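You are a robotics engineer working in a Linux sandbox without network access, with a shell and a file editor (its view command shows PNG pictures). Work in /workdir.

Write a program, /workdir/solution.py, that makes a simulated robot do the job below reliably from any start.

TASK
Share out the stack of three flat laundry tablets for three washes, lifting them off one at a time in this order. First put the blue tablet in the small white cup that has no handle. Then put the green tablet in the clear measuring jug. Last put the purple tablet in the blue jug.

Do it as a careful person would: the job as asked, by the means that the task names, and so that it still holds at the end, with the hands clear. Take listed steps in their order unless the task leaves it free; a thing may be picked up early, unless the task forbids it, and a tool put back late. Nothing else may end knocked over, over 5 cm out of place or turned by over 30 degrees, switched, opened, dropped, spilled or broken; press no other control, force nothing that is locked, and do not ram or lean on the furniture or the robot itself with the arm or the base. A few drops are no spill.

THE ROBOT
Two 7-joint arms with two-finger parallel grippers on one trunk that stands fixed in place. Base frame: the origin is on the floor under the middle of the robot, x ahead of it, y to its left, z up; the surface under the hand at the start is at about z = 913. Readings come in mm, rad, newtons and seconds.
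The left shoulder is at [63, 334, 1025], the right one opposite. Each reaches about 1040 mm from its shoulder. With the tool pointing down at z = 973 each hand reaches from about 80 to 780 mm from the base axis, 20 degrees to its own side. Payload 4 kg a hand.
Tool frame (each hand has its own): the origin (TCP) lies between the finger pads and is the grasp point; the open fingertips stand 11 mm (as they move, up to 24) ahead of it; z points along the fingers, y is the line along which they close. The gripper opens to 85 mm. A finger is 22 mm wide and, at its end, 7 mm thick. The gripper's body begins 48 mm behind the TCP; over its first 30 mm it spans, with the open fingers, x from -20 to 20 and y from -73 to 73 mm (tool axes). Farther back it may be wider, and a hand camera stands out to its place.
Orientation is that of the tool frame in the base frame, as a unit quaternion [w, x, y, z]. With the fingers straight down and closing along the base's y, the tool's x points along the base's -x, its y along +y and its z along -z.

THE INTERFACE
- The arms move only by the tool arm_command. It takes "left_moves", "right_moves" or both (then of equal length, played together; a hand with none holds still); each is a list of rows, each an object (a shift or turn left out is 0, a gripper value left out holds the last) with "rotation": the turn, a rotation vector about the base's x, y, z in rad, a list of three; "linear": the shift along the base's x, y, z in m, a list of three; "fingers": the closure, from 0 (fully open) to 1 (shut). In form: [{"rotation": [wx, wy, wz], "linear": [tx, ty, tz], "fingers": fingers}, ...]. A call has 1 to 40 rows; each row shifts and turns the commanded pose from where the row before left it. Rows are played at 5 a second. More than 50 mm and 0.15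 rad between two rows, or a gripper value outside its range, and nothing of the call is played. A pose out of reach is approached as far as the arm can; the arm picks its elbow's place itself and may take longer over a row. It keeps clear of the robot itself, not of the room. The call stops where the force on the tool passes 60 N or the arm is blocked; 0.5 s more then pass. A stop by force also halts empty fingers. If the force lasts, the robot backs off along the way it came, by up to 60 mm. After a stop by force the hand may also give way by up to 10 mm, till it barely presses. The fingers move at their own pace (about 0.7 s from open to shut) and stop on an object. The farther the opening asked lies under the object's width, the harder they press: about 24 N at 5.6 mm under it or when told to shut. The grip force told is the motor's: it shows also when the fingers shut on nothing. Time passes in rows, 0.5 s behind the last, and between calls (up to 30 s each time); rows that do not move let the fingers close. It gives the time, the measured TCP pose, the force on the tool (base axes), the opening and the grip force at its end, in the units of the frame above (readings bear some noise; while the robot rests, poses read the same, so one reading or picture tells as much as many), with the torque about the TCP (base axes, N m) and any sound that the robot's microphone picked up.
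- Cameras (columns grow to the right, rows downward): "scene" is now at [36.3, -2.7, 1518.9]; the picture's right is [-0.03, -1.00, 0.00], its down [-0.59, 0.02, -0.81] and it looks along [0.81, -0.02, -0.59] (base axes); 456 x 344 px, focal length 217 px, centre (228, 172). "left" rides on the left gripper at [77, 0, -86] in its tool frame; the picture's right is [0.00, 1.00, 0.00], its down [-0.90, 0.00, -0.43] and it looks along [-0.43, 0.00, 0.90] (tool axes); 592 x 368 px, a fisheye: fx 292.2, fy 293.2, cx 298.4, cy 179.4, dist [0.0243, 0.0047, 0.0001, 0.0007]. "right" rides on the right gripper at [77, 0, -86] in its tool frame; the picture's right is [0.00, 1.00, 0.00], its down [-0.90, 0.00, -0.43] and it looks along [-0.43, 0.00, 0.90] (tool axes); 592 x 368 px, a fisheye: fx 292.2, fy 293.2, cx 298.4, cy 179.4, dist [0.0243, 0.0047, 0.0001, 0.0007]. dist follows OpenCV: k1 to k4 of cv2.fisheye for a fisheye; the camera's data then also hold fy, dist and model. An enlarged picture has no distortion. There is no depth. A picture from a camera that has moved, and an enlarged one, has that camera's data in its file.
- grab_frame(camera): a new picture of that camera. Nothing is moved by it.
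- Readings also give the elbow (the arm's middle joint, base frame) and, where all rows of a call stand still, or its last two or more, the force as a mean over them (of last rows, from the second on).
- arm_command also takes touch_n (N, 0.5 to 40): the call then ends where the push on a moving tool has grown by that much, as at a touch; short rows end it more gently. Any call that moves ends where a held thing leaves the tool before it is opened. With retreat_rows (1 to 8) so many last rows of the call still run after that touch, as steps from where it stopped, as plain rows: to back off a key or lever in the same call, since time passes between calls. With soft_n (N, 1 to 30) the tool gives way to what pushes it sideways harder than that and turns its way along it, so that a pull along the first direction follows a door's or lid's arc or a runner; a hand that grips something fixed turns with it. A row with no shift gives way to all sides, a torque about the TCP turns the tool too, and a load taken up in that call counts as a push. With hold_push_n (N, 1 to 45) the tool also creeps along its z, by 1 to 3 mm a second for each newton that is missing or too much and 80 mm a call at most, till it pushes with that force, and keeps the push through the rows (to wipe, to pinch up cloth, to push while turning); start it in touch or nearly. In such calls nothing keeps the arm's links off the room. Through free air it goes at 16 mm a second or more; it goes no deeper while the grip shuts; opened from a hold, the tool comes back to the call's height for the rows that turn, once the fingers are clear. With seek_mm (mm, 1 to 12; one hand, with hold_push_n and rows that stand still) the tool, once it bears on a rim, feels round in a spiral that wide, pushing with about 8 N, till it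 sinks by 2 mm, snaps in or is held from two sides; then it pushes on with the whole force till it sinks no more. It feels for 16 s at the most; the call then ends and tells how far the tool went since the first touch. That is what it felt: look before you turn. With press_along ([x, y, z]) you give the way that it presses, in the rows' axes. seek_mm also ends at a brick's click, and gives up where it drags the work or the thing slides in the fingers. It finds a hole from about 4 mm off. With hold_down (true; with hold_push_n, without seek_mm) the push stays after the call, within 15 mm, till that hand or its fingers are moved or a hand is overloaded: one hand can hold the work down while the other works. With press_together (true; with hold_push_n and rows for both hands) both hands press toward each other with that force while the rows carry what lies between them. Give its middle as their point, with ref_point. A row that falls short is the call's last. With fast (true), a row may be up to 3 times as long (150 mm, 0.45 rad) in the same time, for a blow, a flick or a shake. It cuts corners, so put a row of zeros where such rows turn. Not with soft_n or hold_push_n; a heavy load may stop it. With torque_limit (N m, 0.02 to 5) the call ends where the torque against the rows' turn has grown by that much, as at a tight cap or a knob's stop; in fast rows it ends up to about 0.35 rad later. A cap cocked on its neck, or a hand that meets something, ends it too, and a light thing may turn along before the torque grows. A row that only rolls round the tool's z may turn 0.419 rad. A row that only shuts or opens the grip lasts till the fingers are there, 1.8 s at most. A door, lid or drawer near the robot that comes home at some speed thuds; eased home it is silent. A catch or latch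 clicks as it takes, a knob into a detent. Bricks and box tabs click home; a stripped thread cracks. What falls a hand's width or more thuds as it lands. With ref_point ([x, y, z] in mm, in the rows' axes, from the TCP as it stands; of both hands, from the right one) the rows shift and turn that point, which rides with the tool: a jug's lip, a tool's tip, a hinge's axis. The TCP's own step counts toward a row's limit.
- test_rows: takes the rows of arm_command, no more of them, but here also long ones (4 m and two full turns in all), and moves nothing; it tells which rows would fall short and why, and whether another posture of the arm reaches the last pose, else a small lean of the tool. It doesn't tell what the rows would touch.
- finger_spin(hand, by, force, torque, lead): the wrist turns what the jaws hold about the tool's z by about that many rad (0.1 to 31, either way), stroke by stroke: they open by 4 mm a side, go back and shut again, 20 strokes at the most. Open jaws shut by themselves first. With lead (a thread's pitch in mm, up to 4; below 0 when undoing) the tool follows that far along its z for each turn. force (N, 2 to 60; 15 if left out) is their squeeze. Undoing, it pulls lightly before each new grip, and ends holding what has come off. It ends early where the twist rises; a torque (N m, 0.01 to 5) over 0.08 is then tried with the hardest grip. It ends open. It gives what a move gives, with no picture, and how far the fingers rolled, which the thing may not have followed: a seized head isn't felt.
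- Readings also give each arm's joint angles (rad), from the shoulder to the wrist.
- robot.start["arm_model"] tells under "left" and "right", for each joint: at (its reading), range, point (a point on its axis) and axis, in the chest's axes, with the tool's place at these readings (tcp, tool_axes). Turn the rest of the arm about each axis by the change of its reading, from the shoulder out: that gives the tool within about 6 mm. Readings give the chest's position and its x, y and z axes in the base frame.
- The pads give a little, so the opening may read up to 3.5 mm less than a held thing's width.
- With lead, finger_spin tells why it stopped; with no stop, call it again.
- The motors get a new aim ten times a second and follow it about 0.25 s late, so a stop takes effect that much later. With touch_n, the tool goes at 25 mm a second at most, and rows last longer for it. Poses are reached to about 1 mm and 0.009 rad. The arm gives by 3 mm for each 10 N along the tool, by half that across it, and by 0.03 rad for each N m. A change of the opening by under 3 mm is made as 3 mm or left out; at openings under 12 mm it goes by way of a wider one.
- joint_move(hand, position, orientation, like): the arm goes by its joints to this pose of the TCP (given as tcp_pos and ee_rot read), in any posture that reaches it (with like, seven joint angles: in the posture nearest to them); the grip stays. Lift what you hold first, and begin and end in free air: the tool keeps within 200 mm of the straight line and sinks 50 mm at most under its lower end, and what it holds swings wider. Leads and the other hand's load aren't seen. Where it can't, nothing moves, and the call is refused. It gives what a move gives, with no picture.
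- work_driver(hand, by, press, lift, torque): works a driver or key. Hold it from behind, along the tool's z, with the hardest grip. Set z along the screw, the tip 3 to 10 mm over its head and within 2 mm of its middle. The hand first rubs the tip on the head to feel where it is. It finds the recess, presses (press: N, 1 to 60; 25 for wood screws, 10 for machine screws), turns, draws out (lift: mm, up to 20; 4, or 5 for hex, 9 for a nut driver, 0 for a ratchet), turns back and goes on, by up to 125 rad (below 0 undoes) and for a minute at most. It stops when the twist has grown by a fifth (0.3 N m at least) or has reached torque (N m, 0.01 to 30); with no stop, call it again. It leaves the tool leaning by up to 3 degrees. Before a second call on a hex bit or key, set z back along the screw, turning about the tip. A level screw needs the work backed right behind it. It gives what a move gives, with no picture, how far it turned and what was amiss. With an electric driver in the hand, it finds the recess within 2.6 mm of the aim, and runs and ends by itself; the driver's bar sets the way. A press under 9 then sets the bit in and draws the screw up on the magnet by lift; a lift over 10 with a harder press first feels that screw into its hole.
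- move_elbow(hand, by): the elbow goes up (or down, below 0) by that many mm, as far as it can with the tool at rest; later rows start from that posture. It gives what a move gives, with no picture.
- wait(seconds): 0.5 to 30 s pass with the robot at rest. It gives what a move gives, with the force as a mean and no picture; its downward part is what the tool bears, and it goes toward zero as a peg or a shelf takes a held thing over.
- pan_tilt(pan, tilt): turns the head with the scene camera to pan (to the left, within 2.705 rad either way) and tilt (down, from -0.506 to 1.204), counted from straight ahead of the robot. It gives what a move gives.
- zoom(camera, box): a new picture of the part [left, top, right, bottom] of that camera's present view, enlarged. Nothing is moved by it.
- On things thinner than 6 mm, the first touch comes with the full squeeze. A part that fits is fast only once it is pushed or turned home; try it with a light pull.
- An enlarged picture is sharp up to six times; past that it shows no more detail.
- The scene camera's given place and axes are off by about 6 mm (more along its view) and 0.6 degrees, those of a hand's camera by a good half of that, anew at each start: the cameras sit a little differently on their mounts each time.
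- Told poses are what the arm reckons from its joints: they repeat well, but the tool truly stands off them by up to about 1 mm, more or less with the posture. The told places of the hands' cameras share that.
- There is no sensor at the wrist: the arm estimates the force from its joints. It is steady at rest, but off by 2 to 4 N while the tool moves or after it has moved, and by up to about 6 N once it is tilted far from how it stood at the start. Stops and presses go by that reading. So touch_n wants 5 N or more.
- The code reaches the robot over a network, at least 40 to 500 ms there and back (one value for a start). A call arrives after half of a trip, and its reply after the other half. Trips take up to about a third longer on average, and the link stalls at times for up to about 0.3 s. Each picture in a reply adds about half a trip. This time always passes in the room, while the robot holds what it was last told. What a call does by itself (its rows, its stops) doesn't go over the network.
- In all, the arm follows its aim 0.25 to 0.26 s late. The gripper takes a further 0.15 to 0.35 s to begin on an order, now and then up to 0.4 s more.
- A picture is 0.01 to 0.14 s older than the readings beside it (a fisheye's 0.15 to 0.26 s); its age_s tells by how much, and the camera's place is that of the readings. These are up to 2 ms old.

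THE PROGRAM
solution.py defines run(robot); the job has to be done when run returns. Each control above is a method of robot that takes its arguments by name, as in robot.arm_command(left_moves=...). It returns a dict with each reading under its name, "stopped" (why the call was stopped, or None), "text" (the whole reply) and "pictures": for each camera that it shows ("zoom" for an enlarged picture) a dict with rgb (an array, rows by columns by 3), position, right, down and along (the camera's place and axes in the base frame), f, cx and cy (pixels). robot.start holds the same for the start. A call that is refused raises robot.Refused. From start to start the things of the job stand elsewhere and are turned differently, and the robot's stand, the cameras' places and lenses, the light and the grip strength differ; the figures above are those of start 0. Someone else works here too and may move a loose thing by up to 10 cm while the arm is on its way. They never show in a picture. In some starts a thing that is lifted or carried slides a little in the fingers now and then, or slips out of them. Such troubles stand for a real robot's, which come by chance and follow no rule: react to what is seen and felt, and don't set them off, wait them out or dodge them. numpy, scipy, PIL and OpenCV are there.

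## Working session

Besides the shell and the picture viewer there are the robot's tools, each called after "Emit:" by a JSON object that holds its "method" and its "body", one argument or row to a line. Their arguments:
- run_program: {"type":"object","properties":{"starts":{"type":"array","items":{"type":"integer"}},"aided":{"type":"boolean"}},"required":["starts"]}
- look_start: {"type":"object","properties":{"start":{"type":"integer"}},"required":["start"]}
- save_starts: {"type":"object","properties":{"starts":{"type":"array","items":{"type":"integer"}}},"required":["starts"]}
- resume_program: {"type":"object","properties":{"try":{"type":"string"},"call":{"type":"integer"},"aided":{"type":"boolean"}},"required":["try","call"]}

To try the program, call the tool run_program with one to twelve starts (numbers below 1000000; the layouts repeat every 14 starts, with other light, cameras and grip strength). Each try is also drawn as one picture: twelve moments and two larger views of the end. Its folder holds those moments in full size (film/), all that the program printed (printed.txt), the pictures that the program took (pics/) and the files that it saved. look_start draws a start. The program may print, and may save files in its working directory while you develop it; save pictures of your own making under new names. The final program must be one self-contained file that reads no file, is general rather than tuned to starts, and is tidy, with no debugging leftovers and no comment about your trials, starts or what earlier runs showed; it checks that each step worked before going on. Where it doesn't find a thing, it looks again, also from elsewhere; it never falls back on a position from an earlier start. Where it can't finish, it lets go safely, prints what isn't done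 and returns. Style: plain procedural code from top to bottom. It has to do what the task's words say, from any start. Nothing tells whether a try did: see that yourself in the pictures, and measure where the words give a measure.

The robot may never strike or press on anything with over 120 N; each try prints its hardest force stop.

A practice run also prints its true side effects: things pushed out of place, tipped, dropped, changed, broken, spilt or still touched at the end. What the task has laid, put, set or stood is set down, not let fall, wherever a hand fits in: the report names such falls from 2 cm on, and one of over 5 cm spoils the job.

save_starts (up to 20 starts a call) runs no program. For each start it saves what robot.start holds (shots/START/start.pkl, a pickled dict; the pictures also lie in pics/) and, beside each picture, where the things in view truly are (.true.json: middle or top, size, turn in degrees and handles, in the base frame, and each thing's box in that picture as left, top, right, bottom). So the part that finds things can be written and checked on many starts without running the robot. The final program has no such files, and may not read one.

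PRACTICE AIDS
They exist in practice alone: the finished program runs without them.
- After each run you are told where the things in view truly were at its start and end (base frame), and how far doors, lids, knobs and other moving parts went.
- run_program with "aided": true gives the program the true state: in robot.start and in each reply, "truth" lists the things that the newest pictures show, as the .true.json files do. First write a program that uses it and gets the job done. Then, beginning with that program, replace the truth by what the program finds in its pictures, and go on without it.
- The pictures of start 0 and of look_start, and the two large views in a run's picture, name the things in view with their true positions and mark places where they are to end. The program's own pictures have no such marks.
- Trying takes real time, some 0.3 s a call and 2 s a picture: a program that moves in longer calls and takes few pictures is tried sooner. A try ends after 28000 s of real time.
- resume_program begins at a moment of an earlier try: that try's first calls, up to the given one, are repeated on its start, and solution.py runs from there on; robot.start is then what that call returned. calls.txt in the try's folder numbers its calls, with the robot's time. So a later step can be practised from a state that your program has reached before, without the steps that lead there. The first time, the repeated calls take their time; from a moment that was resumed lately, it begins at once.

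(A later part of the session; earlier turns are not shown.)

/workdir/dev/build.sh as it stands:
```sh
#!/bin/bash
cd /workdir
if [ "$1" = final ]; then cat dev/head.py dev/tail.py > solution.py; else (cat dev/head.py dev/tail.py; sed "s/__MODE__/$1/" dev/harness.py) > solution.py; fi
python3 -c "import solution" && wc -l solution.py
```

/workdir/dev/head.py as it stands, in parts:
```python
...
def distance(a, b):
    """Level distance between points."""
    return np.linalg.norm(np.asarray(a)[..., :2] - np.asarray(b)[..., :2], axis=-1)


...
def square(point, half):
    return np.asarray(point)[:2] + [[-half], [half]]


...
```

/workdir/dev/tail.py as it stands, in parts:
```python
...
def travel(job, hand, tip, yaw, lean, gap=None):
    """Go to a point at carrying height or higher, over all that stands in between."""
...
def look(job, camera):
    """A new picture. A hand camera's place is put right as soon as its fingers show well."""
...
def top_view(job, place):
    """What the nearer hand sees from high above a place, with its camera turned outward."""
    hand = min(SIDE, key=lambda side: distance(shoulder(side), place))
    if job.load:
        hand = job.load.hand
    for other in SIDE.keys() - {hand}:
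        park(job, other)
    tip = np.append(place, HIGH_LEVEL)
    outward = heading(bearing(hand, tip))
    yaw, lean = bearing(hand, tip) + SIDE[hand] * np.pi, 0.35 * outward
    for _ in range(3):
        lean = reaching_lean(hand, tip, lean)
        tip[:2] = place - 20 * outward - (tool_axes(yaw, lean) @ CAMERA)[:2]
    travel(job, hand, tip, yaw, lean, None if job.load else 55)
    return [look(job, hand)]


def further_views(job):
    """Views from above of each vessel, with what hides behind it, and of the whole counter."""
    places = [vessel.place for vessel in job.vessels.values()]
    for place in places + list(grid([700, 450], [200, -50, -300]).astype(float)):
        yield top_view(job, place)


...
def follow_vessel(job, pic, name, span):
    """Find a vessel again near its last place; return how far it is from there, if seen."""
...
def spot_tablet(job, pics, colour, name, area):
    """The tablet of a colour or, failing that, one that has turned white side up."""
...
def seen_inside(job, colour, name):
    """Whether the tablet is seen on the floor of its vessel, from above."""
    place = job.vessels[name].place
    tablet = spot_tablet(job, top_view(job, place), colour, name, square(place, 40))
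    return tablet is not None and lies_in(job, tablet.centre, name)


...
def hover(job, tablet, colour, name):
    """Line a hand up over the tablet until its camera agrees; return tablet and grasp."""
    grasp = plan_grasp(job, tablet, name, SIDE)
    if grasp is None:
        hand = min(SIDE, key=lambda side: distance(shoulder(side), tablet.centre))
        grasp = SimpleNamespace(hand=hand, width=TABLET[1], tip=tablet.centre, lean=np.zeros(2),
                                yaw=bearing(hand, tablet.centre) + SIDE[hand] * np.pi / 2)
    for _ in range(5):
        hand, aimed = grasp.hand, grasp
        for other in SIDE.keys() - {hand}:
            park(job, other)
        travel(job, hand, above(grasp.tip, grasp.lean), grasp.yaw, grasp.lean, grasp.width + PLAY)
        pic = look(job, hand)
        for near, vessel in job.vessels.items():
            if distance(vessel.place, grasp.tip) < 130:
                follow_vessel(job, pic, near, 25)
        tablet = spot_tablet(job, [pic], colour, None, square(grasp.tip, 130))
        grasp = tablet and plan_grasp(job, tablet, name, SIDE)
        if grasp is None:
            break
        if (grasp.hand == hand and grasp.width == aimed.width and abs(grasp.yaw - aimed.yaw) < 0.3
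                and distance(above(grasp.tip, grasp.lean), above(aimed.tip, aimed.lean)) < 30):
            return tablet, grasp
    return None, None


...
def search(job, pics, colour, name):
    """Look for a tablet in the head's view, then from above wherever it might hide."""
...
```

```bash
cd /workdir; grep -v "enlarge\|look(" runs/009_start301/trace.txt | cut -c1-230 | head -150
```

```text
2 move(left,[250.0, 320.0, 1230.0],0.45,[0.0, 0.0],40,None) -> True gap 85.2 stop None at [250.2, 320.0, 1230.5] elbow [-33.0, 361.9, 1434.0]
3 move(right,[250.0, -320.0, 1230.0],-0.45,[0.0, 0.0],40,None) -> True gap 85.2 stop None at [249.6, -319.9, 1230.0] elbow [-32.9, -367.9, 1432.8]
7 fit_vessel(pic3,white cup,arr) -> ([683.1, 108.6],0.82)
7 fit_vessel(pic3,clear jug,arr) -> ([699.0, 115.4],0.37)
7 fit_vessel(pic3,blue jug,arr) -> ([680.4, 121.7],0.30)
8 fit_vessel(pic4,white cup,arr) -> ([737.3, -36.8],0.32)
8 fit_vessel(pic4,clear jug,arr) -> ([742.5, -33.2],0.58)
8 fit_vessel(pic4,blue jug,arr) -> ([728.6, -26.5],0.19)
9 fit_vessel(pic5,white cup,arr) -> ([730.4, 312.9],0.33)
9 fit_vessel(pic5,clear jug,arr) -> ([747.1, 313.5],0.31)
9 fit_vessel(pic5,blue jug,arr) -> ([738.8, 320.9],0.29)
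10 fit_vessel(pic6,white cup,arr) -> ([659.2, 37.9],0.21)
10 fit_vessel(pic6,clear jug,arr) -> ([651.9, 41.6],0.18)
10 fit_vessel(pic6,blue jug,arr) -> ([657.7, 25.2],0.16)
11 fit_vessel(pic7,white cup,arr) -> ([758.6, 427.5],0.20)
11 fit_vessel(pic7,clear jug,arr) -> ([740.0, 407.3],0.17)
11 fit_vessel(pic7,blue jug,arr) -> ([731.3, 408.4],0.20)
12 fit_vessel(pic8,white cup,arr) -> ([648.8, -278.7],0.37)
12 fit_vessel(pic8,clear jug,arr) -> ([642.1, -289.2],0.38)
12 fit_vessel(pic8,blue jug,arr) -> ([651.5, -290.6],0.86)
13 fit_tablet(pic9,blue,[506.0, 24.0, 924.0]) -> {face=blue centre=[489.3, 23.8, 940.5] quality=1.00 up=[0.0, 0.0, 1.0] x=[-1.0, 0.0]}
13 spot_tablet((pic1,pic2),blue,white cup,[[290.0, -600.0], [920.0, 600.0]]) -> {face=blue centre=[489.3, 23.8, 940.5] quality=1.00 up=[0.0, 0.0, 1.0] x=[-1.0, 0.0]}
13 search((pic1,pic2),blue,white cup) -> {face=blue centre=[489.3, 23.8, 940.5] quality=1.00 up=[0.0, 0.0, 1.0] x=[-1.0, 0.0]}
13 plan_grasp({face=blue centre=[489.3, 23.8, 940.5] quality=1.00 up=[0.0, 0.0, 1.0] x=[-1.0, 0.0]},white cup,dict) -> {hand=left axis=1 width=30.00 tip=[489.3, 23.8, 937.5] yaw=0.00 lean=[0.0, 0.0] cost=1.88}
14 move(left,[489.3, 23.8, 1085.0],0.00,[0.0, 0.0],40,46.00) -> True gap 46.3 stop None at [488.3, 24.6, 1086.0] elbow [246.9, 222.0, 1385.8]
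15 mount_error(pic,[488.4, 24.6, 1109.5],arr,46.30) -> ([0.0, 3.25, 3.5],4.37)
16 fit_tablet(pic11,blue,[485.3, 19.8, 924.0]) -> {face=blue centre=[480.6, 20.6, 940.5] quality=1.00 up=[0.0, 0.0, 1.0] x=[1.0, 0.01]}
16 spot_tablet((pic10),blue,None,[[359.3, -106.2], [619.3, 153.8]]) -> {face=blue centre=[480.6, 20.6, 940.5] quality=1.00 up=[0.0, 0.0, 1.0] x=[1.0, 0.01]}
16 plan_grasp({face=blue centre=[480.6, 20.6, 940.5] quality=1.00 up=[0.0, 0.0, 1.0] x=[1.0, 0.01]},white cup,dict) -> {hand=left axis=1 width=30.00 tip=[480.6, 20.6, 937.5] yaw=0.01 lean=[0.0, 0.0] cost=1.88}
17 move(left,[480.6, 20.6, 972.5],0.01,[0.0, 0.0],30) -> True gap 46.3 stop None at [481.3, 19.6, 971.9] elbow [249.2, 217.1, 1383.1]
18 fit_tablet(pic12,blue,[480.6, 20.6, 943.5]) -> {face=blue centre=[480.6, 20.2, 940.5] quality=1.00 up=[0.0, 0.0, 1.0] x=[1.0, 0.01]}
19 move(left,[480.6, 20.2, 937.5],0.01,[0.0, 0.0],5) -> True gap 46.3 stop None at [480.7, 20.5, 937.4] elbow [257.0, 213.9, 1377.9]
20 fit_tablet(pic13,blue,[480.6, 20.2, 943.5]) -> {face=blue centre=[481.3, 20.5, 940.5] quality=1.00 up=[0.0, 0.0, 1.0] x=[1.0, 0.01]}
21 set_gap(left,25.00) -> None gap 30.0 stop None at [480.7, 20.5, 937.5] elbow [256.1, 216.0, 1378.8]
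22 move(left,[480.6, 20.6, 967.5],0.01,[0.0, -0.01],10) -> True gap 30.0 stop None at [480.3, 20.7, 967.9] elbow [249.0, 220.9, 1384.2]
23 move(left,[479.8, 21.4, 1085.0],0.01,[0.0, -0.01],30) -> True gap 30.0 stop None at [480.3, 22.1, 1085.5] elbow [240.3, 222.1, 1390.1]
24 move(left,[669.3, 113.6, 1103.0],-0.18,[0.19, -0.07],30) -> True gap 30.0 stop None at [669.7, 112.3, 1101.7] elbow [329.0, 252.9, 1338.9]
25 fit_vessel(pic14,white cup,arr) -> ([671.2, 102.1],0.78)
25 follow_vessel(pic14,white cup,120) -> 13.57
26 move(left,[665.5, 104.2, 1061.0],-0.19,[0.19, -0.07],15) -> True gap 30.0 stop None at [665.1, 104.5, 1061.8] elbow [317.1, 253.8, 1349.1]
27 fit_vessel(pic15,white cup,arr) -> ([672.3, 103.0],0.63)
27 follow_vessel(pic15,white cup,120) -> 1.46
28 move(left,[675.0, 102.0, 1017.0],-0.19,[0.19, -0.07],5) -> True gap 30.0 stop None at [674.9, 101.5, 1016.2] elbow [326.0, 252.9, 1341.8]
29 fit_vessel(pic16,white cup,arr) -> ([671.2, 103.6],0.66)
29 follow_vessel(pic16,white cup,120) -> 1.26
30 set_gap(left,34.50) -> None gap 34.1 stop None at [675.0, 101.8, 1016.6] elbow [326.0, 252.9, 1341.8]
31 move(left,[669.3, 103.9, 1046.6],-0.19,[0.19, -0.07],10) -> True gap 34.1 stop None at [669.8, 103.0, 1046.4] elbow [320.9, 254.0, 1345.9]
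32 move(left,[662.4, 105.7, 1085.0],-0.19,[0.19, -0.07],30) -> True gap 34.1 stop None at [661.7, 106.1, 1085.3] elbow [317.0, 254.1, 1348.9]
32 put_in(white cup) -> True
33 move(left,[605.6, 127.4, 1230.0],-0.19,[0.19, -0.07]) -> True gap 34.1 stop None at [606.0, 128.0, 1229.7] elbow [268.2, 271.1, 1386.1]
34 move(left,[634.9, 117.3, 1230.0],2.78,[0.44, -0.17],40,55) -> True gap 55.2 stop None at [635.2, 116.9, 1229.4] elbow [215.8, 254.1, 1407.8]
36 fit_tablet(pic18,blue,[665.2, 103.6, 924.0]) -> {face=blue centre=[669.2, 104.9, 926.1] quality=0.38 up=[0.0, 0.57, 0.82] x=[-0.45, -0.89]}
36 spot_tablet((pic17),blue,white cup,[[631.2, 63.6], [711.2, 143.6]]) -> None
36 seen_inside(blue,white cup) -> False
37 move(left,[250.0, 320.0, 1230.0],0.45,[0.0, 0.0],40,None) -> True gap 55.2 stop None at [249.8, 320.5, 1230.1] elbow [-29.0, 383.9, 1433.0]
41 fit_vessel(pic22,white cup,arr) -> ([684.1, 109.6],0.80)
41 fit_vessel(pic22,clear jug,arr) -> ([699.4, 116.8],0.38)
41 fit_vessel(pic22,blue jug,arr) -> ([677.5, 120.0],0.31)
42 fit_vessel(pic23,white cup,arr) -> ([737.7, -37.1],0.34)
42 fit_vessel(pic23,clear jug,arr) -> ([743.2, -33.2],0.59)
42 fit_vessel(pic23,blue jug,arr) -> ([728.9, -26.6],0.19)
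43 fit_vessel(pic24,white cup,arr) -> ([661.3, 39.1],0.21)
43 fit_vessel(pic24,clear jug,arr) -> ([652.5, 41.6],0.19)
43 fit_vessel(pic24,blue jug,arr) -> ([673.2, 25.2],0.17)
44 fit_vessel(pic25,white cup,arr) -> ([701.4, 397.3],0.17)
44 fit_vessel(pic25,clear jug,arr) -> ([698.3, 404.2],0.21)
44 fit_vessel(pic25,blue jug,arr) -> ([711.6, 414.4],0.17)
45 fit_vessel(pic26,white cup,arr) -> ([730.4, 312.9],0.32)
45 fit_vessel(pic26,clear jug,arr) -> ([746.9, 313.5],0.32)
45 fit_vessel(pic26,blue jug,arr) -> ([739.2, 320.9],0.29)
46 fit_vessel(pic27,white cup,arr) -> ([649.0, -278.5],0.37)
46 fit_vessel(pic27,clear jug,arr) -> ([645.2, -285.8],0.37)
46 fit_vessel(pic27,blue jug,arr) -> ([651.5, -290.2],0.87)
47 fit_tablet(pic28,green,[498.0, 24.0, 924.0]) -> {face=green centre=[489.2, 24.1, 929.5] quality=1.00 up=[0.0, 0.0, 1.0] x=[-1.0, 0.01]}
48 fit_tablet(pic29,white,[812.0, 354.0, 924.0]) -> {face=white centre=[814.3, 360.7, 918.5] quality=0.44 up=[0.0, 0.0, 1.0] x=[0.94, -0.34]}
49 fit_tablet(pic30,white,[506.0, 478.0, 924.0]) -> {face=white centre=[502.7, 467.1, 931.9] quality=0.08 up=[-0.77, -0.0, 0.64] x=[0.5, 0.41]}
50 fit_tablet(pic31,white,[806.0, 596.0, 924.0]) -> {face=white centre=[811.1, 603.4, 918.5] quality=0.25 up=[0.0, 0.0, 1.0] x=[0.84, -0.54]}
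51 fit_tablet(pic32,white,[822.0, 410.0, 924.0]) -> {face=white centre=[808.7, 401.5, 933.0] quality=0.44 up=[-1.0, 0.0, 0.0] x=[-0.0, 0.0]}
52 fit_tablet(pic33,white,[640.0, 594.0, 924.0]) -> {face=white centre=[640.6, 581.6, 929.0] quality=0.05 up=[-0.57, 0.0, 0.82] x=[0.78, 0.25]}
53 fit_tablet(pic34,white,[306.0, 264.0, 924.0]) -> {face=white centre=[293.3, 263.9, 940.5] quality=-0.04 up=[0.0, 0.0, 1.0] x=[-0.0, -1.0]}
54 fit_tablet(pic35,white,[310.0, 124.0, 924.0]) -> {face=white centre=[309.4, 117.5, 929.0] quality=0.09 up=[-0.0, 0.94, 0.34] x=[0.0, 1.0]}
55 fit_tablet(pic36,white,[308.0, -22.0, 924.0]) -> {face=white centre=[292.7, -20.0, 940.5] quality=-0.01 up=[0.0, 0.0, 1.0] x=[-0.0, 1.0]}
55 spot_tablet((pic20,pic21),blue,None,[[290.0, -600.0], [920.0, 600.0]]) -> None
59 fit_vessel(pic40,white cup,arr) -> ([684.2, 109.8],0.80)
59 fit_vessel(pic40,clear jug,arr) -> ([699.4, 116.8],0.38)
59 fit_vessel(pic40,blue jug,arr) -> ([677.7, 120.0],0.31)
60 fit_vessel(pic41,white cup,arr) -> ([736.9, -38.1],0.34)
60 fit_vessel(pic41,clear jug,arr) -> ([742.5, -33.2],0.58)
60 fit_vessel(pic41,blue jug,arr) -> ([724.8, -25.0],0.18)
61 fit_vessel(pic42,white cup,arr) -> ([662.9, 37.9],0.21)
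61 fit_vessel(pic42,clear jug,arr) -> ([652.5, 43.2],0.18)
61 fit_vessel(pic42,blue jug,arr) -> ([672.5, 25.2],0.16)
62 fit_vessel(pic43,white cup,arr) -> ([731.1, 313.6],0.32)
62 fit_vessel(pic43,clear jug,arr) -> ([747.1, 313.5],0.31)
62 fit_vessel(pic43,blue jug,arr) -> ([739.4, 321.1],0.30)
63 fit_vessel(pic44,white cup,arr) -> ([701.2, 397.1],0.17)
63 fit_vessel(pic44,clear jug,arr) -> ([698.1, 404.1],0.21)
63 fit_vessel(pic44,blue jug,arr) -> ([730.8, 407.7],0.18)
64 fit_vessel(pic45,white cup,arr) -> ([647.3, -279.6],0.38)
64 fit_vessel(pic45,clear jug,arr) -> ([644.6, -285.6],0.36)
64 fit_vessel(pic45,blue jug,arr) -> ([651.5, -290.2],0.87)
65 fit_tablet(pic46,green,[498.0, 24.0, 924.0]) -> {face=green centre=[489.2, 24.1, 929.5] quality=1.00 up=[0.0, 0.0, 1.0] x=[-1.0, 0.01]}
65 spot_tablet((pic38,pic39),green,clear jug,[[290.0, -600.0], [920.0, 600.0]]) -> {face=green centre=[489.2, 24.1, 929.5] quality=1.00 up=[0.0, 0.0, 1.0] x=[-1.0, 0.01]}
65 search((pic38,pic39),green,clear jug) -> {face=green centre=[489.2, 24.1, 929.5] quality=1.00 up=[0.0, 0.0, 1.0] x=[-1.0, 0.01]}
65 plan_grasp({face=green centre=[489.2, 24.1, 929.5] quality=1.00 up=[0.0, 0.0, 1.0] x=[-1.0, 0.01]},clear jug,dict) -> {hand=right axis=1 width=30.00 tip=[489.2, 24.1, 926.5] yaw=-0.01 lean=[0.0, -0.0] cost=1.97}
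66 move(right,[489.2, 24.1, 1085.0],-0.01,[0.0, -0.0],40,46.00) -> True gap 46.3 stop None at [488.8, 24.7, 1085.4] elbow [263.0, -185.0, 1363.8]
67 mount_error(pic,[488.8, 24.8, 1108.9],arr,46.30) -> ([5.5, 0.25, -1.75],4.64)
68 fit_tablet(pic48,green,[485.2, 20.1, 924.0]) -> {face=green centre=[481.8, 21.0, 929.5] quality=1.00 up=[0.0, 0.0, 1.0] x=[1.0, 0.01]}
68 spot_tablet((pic47),green,None,[[359.2, -105.9], [619.2, 154.1]]) -> {face=green centre=[481.8, 21.0, 929.5] quality=1.00 up=[0.0, 0.0, 1.0] x=[1.0, 0.01]}
68 plan_grasp({face=green centre=[481.8, 21.0, 929.5] quality=1.00 up=[0.0, 0.0, 1.0] x=[1.0, 0.01]},clear jug,dict) -> {hand=right axis=1 width=30.00 tip=[481.8, 21.0, 926.5] yaw=0.01 lean=[0.0, 0.0] cost=1.97}
69 move(right,[481.8, 21.0, 961.5],0.01,[0.0, 0.0],30) -> True gap 46.3 stop None at [481.4, 20.4, 960.7] elbow [259.9, -190.0, 1368.1]
70 fit_tablet(pic49,green,[481.8, 21.0, 932.5]) -> {face=green centre=[482.7, 20.3, 929.5] quality=1.00 up=[0.0, 0.0, 1.0] x=[1.0, 0.01]}
71 move(right,[482.7, 20.3, 926.5],0.01,[0.0, 0.0],5) -> True gap 46.3 stop None at [483.7, 20.6, 926.3] elbow [269.1, -185.1, 1360.0]
72 fit_tablet(pic50,green,[482.7, 20.3, 932.5]) -> {face=green centre=[482.9, 20.1, 929.5] quality=1.00 up=[0.0, 0.0, 1.0] x=[1.0, 0.0]}
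73 set_gap(right,25.00) -> None gap 30.0 stop None at [483.7, 20.6, 926.7] elbow [268.9, -185.0, 1360.9]
74 move(right,[483.7, 20.6, 956.7],0.01,[-0.0, 0.0],10) -> True gap 30.0 stop None at [483.8, 20.3, 957.4] elbow [263.1, -191.0, 1366.0]
75 move(right,[483.8, 20.1, 1085.0],0.01,[-0.0, 0.0],30) -> True gap 30.0 stop None at [483.6, 20.0, 1084.6] elbow [254.1, -190.0, 1371.0]
76 move(right,[717.7, -44.2, 1095.0],0.25,[0.33, 0.15],30) -> True gap 30.0 stop None at [718.2, -44.3, 1094.9] elbow [339.9, -227.8, 1322.0]
77 fit_vessel(pic51,clear jug,arr) -> ([734.2, -34.4],0.61)
77 follow_vessel(pic51,clear jug,120) -> 8.33
78 move(right,[724.6, -38.7, 1053.0],0.25,[0.31, 0.14],15) -> True gap 30.0 stop None at [724.3, -38.7, 1052.9] elbow [345.0, -228.0, 1317.2]
79 fit_vessel(pic52,clear jug,arr) -> ([733.1, -34.8],0.45)
79 follow_vessel(pic52,clear jug,120) -> 1.19
80 move(right,[740.2, -31.6, 1001.0],0.25,[0.31, 0.14],5) -> True gap 30.0 stop None at [740.9, -30.5, 1000.2] elbow [359.0, -216.1, 1298.0]
81 fit_vessel(pic53,clear jug,arr) -> ([730.4, -36.4],0.51)
81 follow_vessel(pic53,clear jug,120) -> 3.17
82 set_gap(right,34.50) -> None gap 34.1 stop None at [740.8, -31.2, 1001.2] elbow [357.9, -215.1, 1298.9]
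83 move(right,[731.0, -35.3, 1031.2],0.24,[0.31, 0.13],10) -> True gap 34.1 stop None at [731.1, -35.1, 1031.5] elbow [349.9, -219.0, 1308.9]
84 move(right,[713.7, -42.4, 1085.0],0.24,[0.31, 0.13],30) -> True gap 34.1 stop None at [712.9, -42.4, 1084.8] elbow [340.0, -223.1, 1321.0]
84 put_in(clear jug) -> True
85 move(right,[658.2, -66.9, 1230.0],0.24,[0.31, 0.14]) -> True gap 34.1 stop None at [658.5, -67.2, 1229.2] elbow [270.0, -255.9, 1382.1]
86 move(right,[717.0, -42.4, 1230.0],-2.72,[0.59, 0.26],40,55) -> True gap 55.2 stop None at [716.9, -41.3, 1229.3] elbow [258.0, -224.1, 1381.0]
88 fit_tablet(pic55,green,[730.4, -32.4, 924.0]) -> {face=green centre=[729.0, -33.8, 918.5] quality=1.00 up=[0.0, 0.0, 1.0] x=[0.8, -0.59]}
88 spot_tablet((pic54),green,clear jug,[[690.4, -76.4], [770.4, 3.6]]) -> {face=green centre=[729.0, -33.8, 918.5] quality=1.00 up=[0.0, 0.0, 1.0] x=[0.8, -0.59]}
88 seen_inside(green,clear jug) -> True
89 move(right,[250.0, -320.0, 1230.0],-0.45,[0.0, 0.0],40,None) -> True gap 55.2 stop None at [249.4, -320.8, 1230.6] elbow [-30.0, -381.1, 1433.0]
93 fit_vessel(pic59,white cup,arr) -> ([684.1, 109.6],0.79)
93 fit_vessel(pic59,clear jug,arr) -> ([688.4, 105.4],0.36)
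93 fit_vessel(pic59,blue jug,arr) -> ([677.7, 119.8],0.31)
94 fit_vessel(pic60,white cup,arr) -> ([737.9, -37.7],0.34)
94 fit_vessel(pic60,clear jug,arr) -> ([744.4, -32.7],0.60)
94 fit_vessel(pic60,blue jug,arr) -> ([747.7, -35.6],0.19)
95 fit_vessel(pic61,white cup,arr) -> ([757.8, 426.8],0.18)
95 fit_vessel(pic61,clear jug,arr) -> ([737.2, 405.4],0.18)
95 fit_vessel(pic61,blue jug,arr) -> ([731.1, 408.2],0.19)
96 fit_vessel(pic62,white cup,arr) -> ([730.4, 312.9],0.32)
96 fit_vessel(pic62,clear jug,arr) -> ([747.1, 313.5],0.32)
96 fit_vessel(pic62,blue jug,arr) -> ([739.4, 320.9],0.31)
97 fit_vessel(pic63,white cup,arr) -> ([660.0, 37.9],0.20)
97 fit_vessel(pic63,clear jug,arr) -> ([652.3, 40.8],0.20)
```

```bash
cd /workdir; python3 - <<'E'
s=open('dev/tail.py').read()
s=s.replace('''    travel(job, hand, tip, yaw, lean, None if job.load else 55)
    return [look(job, hand)]
''','''    travel(job, hand, tip, yaw, lean, None if job.load else 55)
    return look_round(job, hand, place)
''')
s=s.replace('''def further_views(job):''','''def look_round(job, hand, point):
    """A hand's picture, by which the vessels close to a point are also placed more exactly."""
    pic = look(job, hand)
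    for name, vessel in job.vessels.items():
        if distance(vessel.place, point) < 130:
            follow_vessel(job, pic, name, 25)
    return [pic]


def further_views(job):''')
s=s.replace('''        pic = look(job, hand)
        for near, vessel in job.vessels.items():
            if distance(vessel.place, grasp.tip) < 130:
                follow_vessel(job, pic, near, 25)
        tablet = spot_tablet(job, [pic], colour, None, square(grasp.tip, 130))
''','''        pics = look_round(job, hand, grasp.tip)
        tablet = spot_tablet(job, pics, colour, None, square(grasp.tip, 130))
''')
s=s.replace('''    place = job.vessels[name].place
    tablet = spot_tablet(job, top_view(job, place), colour, name, square(place, 40))
''','''    pics = top_view(job, job.vessels[name].place)
    tablet = spot_tablet(job, pics, colour, name, square(job.vessels[name].place, 35))
''')
open('dev/tail.py','w').write(s)
E
dev/build.sh carry,rim,lean,lift
```

```text
844 solution.py
```

Emit:
{"method": "run_program", "body": {
  "starts": [310,311,312,313,314,315],
  "aided": true
}}

```text
start 310: the program ran to its end; ended at 332 s after 254 calls; force stops 0; side effects: none; picture: runs/010_start310/film.png
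truly, at the start (base frame, mm): laundry tablet middle [480.0, 20.0, 940.0], turned 180.0 degrees; dosing cup middle [779.0, 35.0, 972.0], turned 80.0 degrees; laundry tablet middle [480.0, 20.0, 929.0], turned 180.0 degrees; measuring jug middle [552.0, 156.0, 968.0], turned 175.0 degrees; laundry tablet middle [480.0, 20.0, 918.0], turned 180.0 degrees; catch jug middle [568.0, -319.0, 973.0], turned 39.0 degrees; cold tap handle middle [724.0, 290.0, 1038.0], turned to 0.0 degrees (shut 0.0, open 180.0)
truly, at the end (base frame, mm): dosing cup middle [810.0, 38.0, 972.0], turned 73.0 degrees; laundry tablet middle [566.0, 151.0, 922.0], turned 84.0 degrees; measuring jug middle [552.0, 156.0, 968.0], turned 175.0 degrees; laundry tablet middle [530.0, -331.0, 937.0], turned 129.0 degrees; catch jug middle [569.0, -320.0, 973.0], turned 39.0 degrees
truly, parts that move: cold tap handle turns from 0 (shut) to 180 (open) degrees: 0 at the start, 0 to 0 on the way, 0 at the end; detergent drawer slides from 0 (shut) to 150 (open) mm: 0 at the start, 0 to 0 on the way, 0 at the end; washer spin speed button slides from 0 (shut) to 3 (open) mm: -0 at the start, -0 to -0 on the way, -0 at the end; washer extra rinse button slides from 0 (shut) to 3 (open) mm: -0 at the start, -0 to -0 on the way, -0 at the end; stain remover trigger turns from 0 (shut) to 24 (open) degrees: -0 at the start, -0 to -0 on the way, -0 at the end; hot tap handle turns from 0 (shut) to 180 (open) degrees: 0 at the start, 0 to 0 on the way, 0 at the end; washer start button slides from 0 (shut) to 3 (open) mm: -0 at the start, -0 to -0 on the way, -0 at the end
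 [dropped blue: rim at [ 711.   39. 1101.]]
The tablet has slipped out of the fingers.
The blue tablet is in the white cup.
 [dropped green: carry at [ 502.   58. 1088.]]
The tablet has slipped out of the fingers.
The green tablet is in the clear jug.
 [dropped purple: rim at [ 536. -287. 1102.]]
The tablet has slipped out of the fingers.
The purple tablet is in the blue jug.

start 311: the program ran to its end; ended at 205 s after 166 calls; force stops 0; side effects: none; picture: runs/010_start311/film.png
truly, at the start (base frame, mm): laundry tablet middle [530.0, 70.0, 940.0], turned 180.0 degrees; dosing cup middle [835.0, 272.0, 972.0], turned -68.0 degrees; laundry tablet middle [530.0, 70.0, 929.0], turned 180.0 degrees; measuring jug middle [791.0, -121.0, 968.0], turned 129.0 degrees; laundry tablet middle [530.0, 70.0, 918.0], turned 180.0 degrees; catch jug middle [728.0, 101.0, 973.0], turned 110.0 degrees
truly, at the end (base frame, mm): dosing cup middle [842.0, 272.0, 972.0], turned -63.0 degrees; laundry tablet middle [809.0, -147.0, 922.0], turned 59.0 degrees; measuring jug middle [791.0, -121.0, 968.0], turned 128.0 degrees; laundry tablet middle [752.0, 75.0, 922.0], turned -108.0 degrees; catch jug middle [728.0, 101.0, 973.0], turned 110.0 degrees
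truly, parts that move: cold tap handle turns from 0 (shut) to 180 (open) degrees: 0 at the start, 0 to 0 on the way, 0 at the end; detergent drawer slides from 0 (shut) to 150 (open) mm: 0 at the start, 0 to 0 on the way, 0 at the end; washer spin speed button slides from 0 (shut) to 3 (open) mm: -0 at the start, -0 to -0 on the way, -0 at the end; washer extra rinse button slides from 0 (shut) to 3 (open) mm: -0 at the start, -0 to -0 on the way, -0 at the end; hot tap handle turns from 0 (shut) to 180 (open) degrees: 0 at the start, 0 to 0 on the way, 0 at the end; stain remover trigger turns from 0 (shut) to 24 (open) degrees: -0 at the start, -0 to -0 on the way, -0 at the end; washer start button slides from 0 (shut) to 3 (open) mm: -0 at the start, -0 to -0 on the way, -0 at the end
 [dropped blue: lean at [510.  59. 944.]]
The tablet has slipped out of the fingers.
The blue tablet is in the white cup.
 [dropped green: carry at [ 772. -140. 1095.]]
The tablet has slipped out of the fingers.
The green tablet is in the clear jug.
 [dropped purple: carry at [ 655.   82. 1098.]]
The tablet has slipped out of the fingers.
The purple tablet is in the blue jug.

start 312: the program ran to its end; ended at 254 s after 201 calls; force stops 0; side effects: none; picture: runs/010_start312/film.png
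truly, at the start (base frame, mm): laundry tablet middle [530.0, 20.0, 940.0], turned 180.0 degrees; dosing cup middle [658.0, 135.0, 972.0], turned 52.0 degrees; laundry tablet middle [530.0, 20.0, 929.0], turned 180.0 degrees; measuring jug middle [684.0, -33.0, 968.0], turned -152.0 degrees; laundry tablet middle [530.0, 20.0, 918.0], turned 180.0 degrees; catch jug middle [820.0, -209.0, 973.0], turned 164.0 degrees
truly, at the end (base frame, mm): laundry tablet middle [653.0, 134.0, 922.0], turned -107.0 degrees; dosing cup middle [657.0, 137.0, 972.0], turned 54.0 degrees; laundry tablet middle [692.0, -26.0, 922.0], turned -141.0 degrees; measuring jug middle [684.0, -33.0, 968.0], turned -152.0 degrees; laundry tablet middle [851.0, -218.0, 922.0], turned 83.0 degrees; catch jug middle [820.0, -209.0, 973.0], turned 164.0 degrees
truly, parts that move: cold tap handle turns from 0 (shut) to 180 (open) degrees: 0 at the start, 0 to 0 on the way, 0 at the end; detergent drawer slides from 0 (shut) to 150 (open) mm: 0 at the start, 0 to 0 on the way, 0 at the end; washer spin speed button slides from 0 (shut) to 3 (open) mm: -0 at the start, -0 to -0 on the way, -0 at the end; washer extra rinse button slides from 0 (shut) to 3 (open) mm: -0 at the start, -0 to -0 on the way, -0 at the end; stain remover trigger turns from 0 (shut) to 24 (open) degrees: -0 at the start, -0 to -0 on the way, -0 at the end; hot tap handle turns from 0 (shut) to 180 (open) degrees: 0 at the start, 0 to 0 on the way, 0 at the end
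 [dropped blue: lift at [ 532.   19. 1042.]]
The tablet has slipped out of the fingers.
The blue tablet is in the white cup.
 [dropped green: lean at [552.   6. 931.]]
The tablet has slipped out of the fingers.
The green tablet is in the clear jug.
 [dropped purple: lean at [544.  36. 922.]]
The tablet has slipped out of the fingers.
The purple tablet is in the blue jug.

start 313: the program ran to its end; ended at 243 s after 212 calls; force stops 0; side effects: none; picture: runs/010_start313/film.png
truly, at the start (base frame, mm): laundry tablet middle [480.0, 70.0, 940.0], turned 180.0 degrees; dosing cup middle [642.0, 202.0, 972.0], turned 93.0 degrees; laundry tablet middle [480.0, 70.0, 929.0], turned 180.0 degrees; measuring jug middle [739.0, -90.0, 968.0], turned 45.0 degrees; laundry tablet middle [480.0, 70.0, 918.0], turned 180.0 degrees; catch jug middle [366.0, -248.0, 973.0], turned 81.0 degrees
truly, at the end (base frame, mm): laundry tablet middle [636.0, 203.0, 922.0], turned 174.0 degrees; dosing cup middle [641.0, 202.0, 972.0], turned 94.0 degrees; laundry tablet middle [725.0, -96.0, 922.0], turned -133.0 degrees; measuring jug middle [739.0, -90.0, 968.0], turned 45.0 degrees; laundry tablet middle [352.0, -257.0, 932.0], turned -145.0 degrees; catch jug middle [363.0, -246.0, 973.0], turned 76.0 degrees
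truly, parts that move: cold tap handle turns from 0 (shut) to 180 (open) degrees: 0 at the start, 0 to 0 on the way, 0 at the end; detergent drawer slides from 0 (shut) to 150 (open) mm: 0 at the start, 0 to 0 on the way, 0 at the end; washer spin speed button slides from 0 (shut) to 3 (open) mm: -0 at the start, -0 to -0 on the way, -0 at the end; washer extra rinse button slides from 0 (shut) to 3 (open) mm: -0 at the start, -0 to -0 on the way, -0 at the end; stain remover trigger turns from 0 (shut) to 24 (open) degrees: -0 at the start, -0 to -0 on the way, -0 at the end; hot tap handle turns from 0 (shut) to 180 (open) degrees: 0 at the start, 0 to 0 on the way, 0 at the end; washer start button slides from 0 (shut) to 3 (open) mm: -0 at the start, -0 to -0 on the way, -0 at the end
 [dropped blue: lean at [507.  73. 943.]]
The tablet has slipped out of the fingers.
The blue tablet is in the white cup.
 [dropped green: lean at [478.  91. 933.]]
The tablet has slipped out of the fingers.
The green tablet is in the clear jug.
 [dropped purple: rim at [ 366. -230. 1103.]]
The tablet has slipped out of the fingers.
The purple tablet is in the blue jug.

start 314: the program ran to its end; ended at 311 s after 214 calls; force stops 0; side effects: none; picture: runs/010_start314/film.png
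truly, at the start (base frame, mm): laundry tablet middle [480.0, 20.0, 940.0], turned 180.0 degrees; dosing cup middle [586.0, 203.0, 972.0], turned 161.0 degrees; laundry tablet middle [480.0, 20.0, 929.0], turned 180.0 degrees; measuring jug middle [555.0, -169.0, 968.0], turned 145.0 degrees; laundry tablet middle [480.0, 20.0, 918.0], turned 180.0 degrees; catch jug middle [688.0, -343.0, 973.0], turned 133.0 degrees; cold tap handle middle [724.0, 290.0, 1038.0], turned to 0.0 degrees (shut 0.0, open 180.0)
truly, at the end (base frame, mm): laundry tablet middle [591.0, 202.0, 922.0], turned 54.0 degrees; dosing cup middle [586.0, 203.0, 972.0], turned 159.0 degrees; laundry tablet middle [583.0, -172.0, 932.0], turned 9.0 degrees; measuring jug middle [555.0, -169.0, 968.0], turned 145.0 degrees; laundry tablet middle [705.0, -350.0, 922.0], turned 85.0 degrees; catch jug middle [688.0, -343.0, 973.0], turned 133.0 degrees
truly, parts that move: cold tap handle turns from 0 (shut) to 180 (open) degrees: 0 at the start, 0 to 0 on the way, 0 at the end; detergent drawer slides from 0 (shut) to 150 (open) mm: 0 at the start, 0 to 0 on the way, 0 at the end; washer spin speed button slides from 0 (shut) to 3 (open) mm: -0 at the start, -0 to -0 on the way, -0 at the end; washer extra rinse button slides from 0 (shut) to 3 (open) mm: -0 at the start, -0 to -0 on the way, -0 at the end; stain remover trigger turns from 0 (shut) to 24 (open) degrees: -0 at the start, -0 to -0 on the way, -0 at the end; hot tap handle turns from 0 (shut) to 180 (open) degrees: 0 at the start, 0 to 0 on the way, 0 at the end
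 [dropped blue: lift at [ 482.   20. 1053.]]
The tablet has slipped out of the fingers.
The blue tablet is in the white cup.
 [dropped green: lift at [ 483.   20. 1083.]]
The tablet has slipped out of the fingers.
The green tablet is in the clear jug.
 [dropped purple: carry at [ 510.  -38. 1088.]]
The tablet has slipped out of the fingers.
The purple tablet is in the blue jug.

start 315: the program ran to its end; ended at 568 s after 512 calls; force stops 0; side effects: none; picture: runs/010_start315/film.png
truly, at the start (base frame, mm): laundry tablet middle [480.0, 20.0, 940.0], turned 180.0 degrees; dosing cup middle [671.0, 103.0, 972.0], turned 26.0 degrees; laundry tablet middle [480.0, 20.0, 929.0], turned -180.0 degrees; measuring jug middle [735.0, -56.0, 968.0], turned -78.0 degrees; laundry tablet middle [480.0, 20.0, 918.0], turned -180.0 degrees; catch jug middle [660.0, -298.0, 973.0], turned -20.0 degrees
truly, at the end (base frame, mm): laundry tablet middle [677.0, 96.0, 922.0], turned 38.0 degrees; dosing cup middle [674.0, 102.0, 972.0], turned 26.0 degrees; laundry tablet middle [733.0, -35.0, 932.0], turned -40.0 degrees; measuring jug middle [739.0, -54.0, 968.0], turned -79.0 degrees; laundry tablet middle [649.0, -287.0, 922.0], turned 174.0 degrees; catch jug middle [660.0, -298.0, 973.0], turned -20.0 degrees
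truly, parts that move: cold tap handle turns from 0 (shut) to 180 (open) degrees: 0 at the start, 0 to 0 on the way, 0 at the end; stain remover trigger turns from 0 (shut) to 24 (open) degrees: -0 at the start, -0 to -0 on the way, -0 at the end; hot tap handle turns from 0 (shut) to 180 (open) degrees: 0 at the start, 0 to 0 on the way, 0 at the end; detergent drawer slides from 0 (shut) to 150 (open) mm: 0 at the start, 0 to 0 on the way, 0 at the end; washer spin speed button slides from 0 (shut) to 3 (open) mm: -0 at the start, -0 to -0 on the way, -0 at the end; washer extra rinse button slides from 0 (shut) to 3 (open) mm: -0 at the start, -0 to -0 on the way, -0 at the end; washer start button slides from 0 (shut) to 3 (open) mm: -0 at the start, -0 to -0 on the way, -0 at the end
 [dropped blue: lean at [492.   2. 944.]]
The tablet has slipped out of the fingers.
The blue tablet is in the white cup.
 [dropped green: lift at [ 482.   20. 1033.]]
The tablet has slipped out of the fingers.
The green tablet is in the clear jug.
 [dropped purple: carry at [ 557. -142. 1095.]]
The tablet has slipped out of the fingers.
The purple tablet is in the blue jug.
```

```bash
cd /workdir; cat > dev/brief.py <<'E'
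import sys,re
for f in sys.argv[1:]:
    print('==',f)
    for l in open(f+'/trace.txt'):
        l=l.rstrip(); n,rest=l.split(' ',1); name=rest.split('(')[0]; out=rest.split(' -> ',1)[1]
        if name=='plan_grasp': print(n,'plan',re.sub(r'axis=\d |tip=\[.*?\] ','',out),'|',re.search(r'face=\w+ centre=\[.*?\] quality=\S+ up=\[.*?\]',rest).group(0))
        elif name=='move' and out.startswith('False'): print(l[:260])
        elif name in('seen_inside',): print(n,rest)
        elif name=='search': print(n,'search',out[:60])
        elif name=='set_gap': print(n,rest.split(' -> ')[0],out.split(' ')[2])
E
python3 dev/brief.py runs/010_start315 runs/010_start310
```

```text
== runs/010_start315
26 search {face=blue centre=[486.1, 20.0, 929.5] quality=1.00 up=[0.0,
26 plan {hand=left width=30.00 yaw=0.00 lean=[0.0, 0.0] cost=1.87} | face=blue centre=[486.1, 20.0, 929.5] quality=1.00 up=[0.0, 0.0, 1.0]
29 plan {hand=left width=30.00 yaw=-0.01 lean=[0.0, -0.0] cost=1.87} | face=blue centre=[482.3, 21.0, 940.5] quality=1.00 up=[0.0, 0.0, 1.0]
34 set_gap(left,25.00) 30.0
37 set_gap(left,38.00) 38.0
40 set_gap(left,25.00) 24.8
44 seen_inside(blue,white cup) -> False
69 search {face=blue centre=[480.8, -9.3, 928.0] quality=1.00 up=[0.0,
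69 plan {hand=left width=40.00 yaw=1.57 lean=[0.0, 0.0] cost=2.25} | face=blue centre=[480.8, -9.3, 928.0] quality=1.00 up=[0.0, 0.77, 0.64]
73 plan {hand=left width=40.00 yaw=1.58 lean=[-0.0, 0.0] cost=2.25} | face=blue centre=[483.4, -10.5, 923.3] quality=1.00 up=[0.0, 0.34, 0.94]
78 set_gap(left,35.00) 39.9
87 set_gap(left,44.50) 44.9
93 seen_inside(blue,white cup) -> False
148 search {face=green centre=[485.8, 20.8, 918.5] quality=1.00 up=[0.0
148 plan {hand=right width=30.00 yaw=-0.00 lean=[0.0, -0.0] cost=1.96} | face=green centre=[485.8, 20.8, 918.5] quality=1.00 up=[0.0, 0.0, 1.0]
151 plan {hand=right width=30.00 yaw=-0.00 lean=[0.0, -0.0] cost=1.96} | face=green centre=[484.5, 19.0, 918.5] quality=1.00 up=[0.0, 0.0, 1.0]
156 set_gap(right,25.00) 30.0
159 set_gap(right,38.00) 38.0
161 set_gap(right,25.00) 24.8
165 seen_inside(green,clear jug) -> False
178 search {face=green centre=[493.4, 50.7, 923.3] quality=1.00 up=[-0.
178 plan {hand=right width=40.00 yaw=-1.53 lean=[0.0, -0.0] cost=2.40} | face=green centre=[493.4, 50.7, 923.3] quality=1.00 up=[-0.0, 0.34, 0.94]
182 plan {hand=right width=40.00 yaw=-1.53 lean=[0.0, -0.0] cost=2.39} | face=green centre=[495.1, 49.0, 918.5] quality=1.00 up=[0.0, 0.0, 1.0]
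202 search {face=green centre=[493.5, 49.4, 923.3] quality=1.00 up=[0.0
202 plan {hand=right width=40.00 yaw=-1.53 lean=[0.0, -0.0] cost=2.39} | face=green centre=[493.5, 49.4, 923.3] quality=1.00 up=[0.0, 0.34, 0.94]
206 plan {hand=right width=40.00 yaw=-1.54 lean=[0.0, -0.0] cost=2.40} | face=green centre=[495.2, 49.1, 918.5] quality=1.00 up=[0.0, 0.0, 1.0]
238 search {face=green centre=[493.4, 50.7, 923.3] quality=1.00 up=[-0.
238 plan {hand=right width=40.00 yaw=-1.53 lean=[0.0, -0.0] cost=2.41} | face=green centre=[493.4, 50.7, 923.3] quality=1.00 up=[-0.0, 0.34, 0.94]
242 plan {hand=right width=40.00 yaw=-1.53 lean=[0.0, -0.0] cost=2.41} | face=green centre=[495.0, 49.3, 918.5] quality=1.00 up=[0.0, 0.0, 1.0]
274 search {face=green centre=[493.4, 50.7, 923.3] quality=1.00 up=[-0.
274 plan {hand=right width=40.00 yaw=-1.53 lean=[0.0, -0.0] cost=2.41} | face=green centre=[493.4, 50.7, 923.3] quality=1.00 up=[-0.0, 0.34, 0.94]
278 plan {hand=right width=40.00 yaw=-1.53 lean=[0.0, -0.0] cost=2.41} | face=green centre=[494.5, 49.4, 918.5] quality=1.00 up=[0.0, 0.0, 1.0]
310 search {face=green centre=[493.4, 50.7, 923.3] quality=1.00 up=[-0.
310 plan {hand=right width=40.00 yaw=-1.53 lean=[0.0, -0.0] cost=2.41} | face=green centre=[493.4, 50.7, 923.3] quality=1.00 up=[-0.0, 0.34, 0.94]
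314 plan {hand=right width=40.00 yaw=-1.53 lean=[0.0, -0.0] cost=2.41} | face=green centre=[495.1, 49.2, 918.5] quality=1.00 up=[0.0, 0.0, 1.0]
346 search {face=green centre=[493.2, 51.0, 923.3] quality=1.00 up=[0.0
346 plan {hand=right width=40.00 yaw=-1.53 lean=[0.0, -0.0] cost=2.41} | face=green centre=[493.2, 51.0, 923.3] quality=1.00 up=[0.0, 0.34, 0.94]
350 plan {hand=right width=40.00 yaw=-1.53 lean=[0.0, -0.0] cost=2.41} | face=green centre=[495.1, 49.3, 918.5] quality=1.00 up=[0.0, 0.0, 1.0]
380 search {face=green centre=[493.4, 50.7, 923.3] quality=1.00 up=[-0.
380 plan {hand=right width=40.00 yaw=-1.53 lean=[0.0, -0.0] cost=2.41} | face=green centre=[493.4, 50.7, 923.3] quality=1.00 up=[-0.0, 0.34, 0.94]
384 plan {hand=right width=40.00 yaw=-1.53 lean=[0.0, -0.0] cost=2.41} | face=green centre=[494.9, 49.2, 918.5] quality=1.00 up=[0.0, 0.0, 1.0]
389 set_gap(right,35.00) 39.9
398 set_gap(right,44.50) 44.9
404 seen_inside(green,clear jug) -> True
427 search {face=purple centre=[477.4, 19.6, 918.5] quality=1.00 up=[0.
427 plan {hand=right width=30.00 yaw=0.01 lean=[0.0, 0.0] cost=1.80} | face=purple centre=[477.4, 19.6, 918.5] quality=1.00 up=[0.0, 0.0, 1.0]
430 plan {hand=right width=30.00 yaw=0.01 lean=[0.0, 0.0] cost=1.80} | face=purple centre=[481.6, 17.9, 918.5] quality=1.00 up=[0.0, 0.0, 1.0]
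435 set_gap(right,25.00) 30.0
439 set_gap(right,38.00) 38.0
441 set_gap(right,25.00) 24.8
444 seen_inside(purple,blue jug) -> False
467 search {face=purple centre=[580.1, -123.2, 918.5] quality=1.00 up=[
467 plan {hand=right width=30.00 yaw=-0.74 lean=[0.0, -0.0] cost=1.82} | face=purple centre=[580.1, -123.2, 918.5] quality=1.00 up=[0.0, 0.0, 1.0]
470 plan {hand=right width=30.00 yaw=-0.74 lean=[0.0, -0.0] cost=1.82} | face=purple centre=[584.1, -127.1, 918.5] quality=1.00 up=[0.0, 0.0, 1.0]
475 set_gap(right,25.00) 30.0
484 set_gap(right,34.50) 34.0
490 seen_inside(purple,blue jug) -> True
== runs/010_start310
14 search {face=blue centre=[484.1, 12.5, 940.5] quality=1.00 up=[0.0,
14 plan {hand=left width=30.00 yaw=0.00 lean=[0.0, 0.0] cost=2.00} | face=blue centre=[484.1, 12.5, 940.5] quality=1.00 up=[0.0, 0.0, 1.0]
17 plan {hand=left width=30.00 yaw=0.00 lean=[0.0, 0.0] cost=2.00} | face=blue centre=[480.1, 21.7, 940.5] quality=1.00 up=[0.0, 0.0, 1.0]
22 set_gap(left,25.00) 30.0
26 set_gap(left,38.00) 38.0
28 set_gap(left,25.00) 25.1
31 seen_inside(blue,white cup) -> False
44 search {face=blue centre=[691.3, 59.1, 929.5] quality=1.00 up=[0.0,
44 plan {hand=left width=30.00 yaw=1.49 lean=[-0.02, -0.28] cost=2.35} | face=blue centre=[691.3, 59.1, 929.5] quality=1.00 up=[0.0, 0.0, 1.0]
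47 plan {hand=left width=30.00 yaw=1.47 lean=[-0.06, -0.56] cost=2.62} | face=blue centre=[699.2, 69.3, 918.5] quality=1.00 up=[0.0, 0.0, 1.0]
50 plan {hand=left width=30.00 yaw=1.47 lean=[-0.06, -0.56] cost=2.62} | face=blue centre=[698.8, 68.0, 918.5] quality=1.00 up=[0.0, 0.0, 1.0]
55 set_gap(left,25.00) 30.0
64 set_gap(left,34.50) 34.0
70 seen_inside(blue,white cup) -> False
105 search {face=green centre=[492.7, 12.7, 918.5] quality=1.00 up=[0.0
105 plan {hand=left width=30.00 yaw=-0.00 lean=[0.0, -0.0] cost=1.76} | face=green centre=[492.7, 12.7, 918.5] quality=1.00 up=[0.0, 0.0, 1.0]
108 plan {hand=left width=30.00 yaw=0.00 lean=[0.0, 0.0] cost=1.76} | face=green centre=[480.2, 21.7, 929.5] quality=1.00 up=[0.0, 0.0, 1.0]
113 set_gap(left,25.00) 30.0
117 set_gap(left,38.00) 38.3
119 set_gap(left,25.00) 25.1
122 seen_inside(green,clear jug) -> False
135 search {face=green centre=[508.7, 51.0, 918.5] quality=1.00 up=[0.0
135 plan {hand=left width=40.00 yaw=1.53 lean=[0.01, 0.28] cost=2.49} | face=green centre=[508.7, 51.0, 918.5] quality=1.00 up=[0.0, 0.0, 1.0]
139 plan {hand=left width=40.00 yaw=1.52 lean=[0.01, 0.28] cost=2.49} | face=green centre=[503.9, 61.8, 918.5] quality=1.00 up=[-0.0, 0.0, 1.0]
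144 set_gap(left,35.00) 39.9
153 set_gap(left,44.50) 43.9
159 seen_inside(green,clear jug) -> True
170 search {face=purple centre=[484.0, 11.9, 918.5] quality=1.00 up=[0.
170 plan {hand=right width=30.00 yaw=0.00 lean=[0.0, 0.0] cost=1.72} | face=purple centre=[484.0, 11.9, 918.5] quality=1.00 up=[0.0, 0.0, 1.0]
173 plan {hand=right width=30.00 yaw=-0.01 lean=[0.0, -0.0] cost=1.72} | face=purple centre=[481.7, 18.4, 918.5] quality=1.00 up=[-0.0, 0.0, 1.0]
178 set_gap(right,25.00) 30.0
182 set_gap(right,38.00) 38.0
184 set_gap(right,25.00) 25.1
187 seen_inside(purple,blue jug) -> False
199 search {face=purple centre=[522.2, -115.0, 933.0] quality=0.96 up=[
199 plan {hand=right width=11.00 yaw=-0.35 lean=[0.0, -0.0] cost=0.96} | face=purple centre=[522.2, -115.0, 933.0] quality=0.96 up=[-1.0, 0.0, 0.0]
202 plan {hand=right width=11.00 yaw=-0.36 lean=[0.0, -0.0] cost=0.96} | face=purple centre=[518.6, -109.2, 933.0] quality=1.00 up=[-1.0, 0.0, 0.0]
209 move(right,[464.4, -134.2, 1230.0],-0.36,[0.0, -0.01],40,None) -> False gap 27.1 stop None at [466.9, -133.3, 1221.8] elbow [218.0, -259.1, 1409.1]
221 search {face=purple centre=[524.9, -115.7, 933.0] quality=0.99 up=[
221 plan {hand=right width=11.00 yaw=-0.35 lean=[0.0, -0.0] cost=0.96} | face=purple centre=[524.9, -115.7, 933.0] quality=0.99 up=[-1.0, 0.0, 0.0]
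224 plan {hand=right width=11.00 yaw=-0.36 lean=[0.0, -0.0] cost=0.96} | face=purple centre=[524.1, -102.3, 933.0] quality=0.99 up=[-1.0, 0.0, 0.0]
229 set_gap(right,6.00) 11.2
238 set_gap(right,15.50) 15.2
244 seen_inside(purple,blue jug) -> True
```

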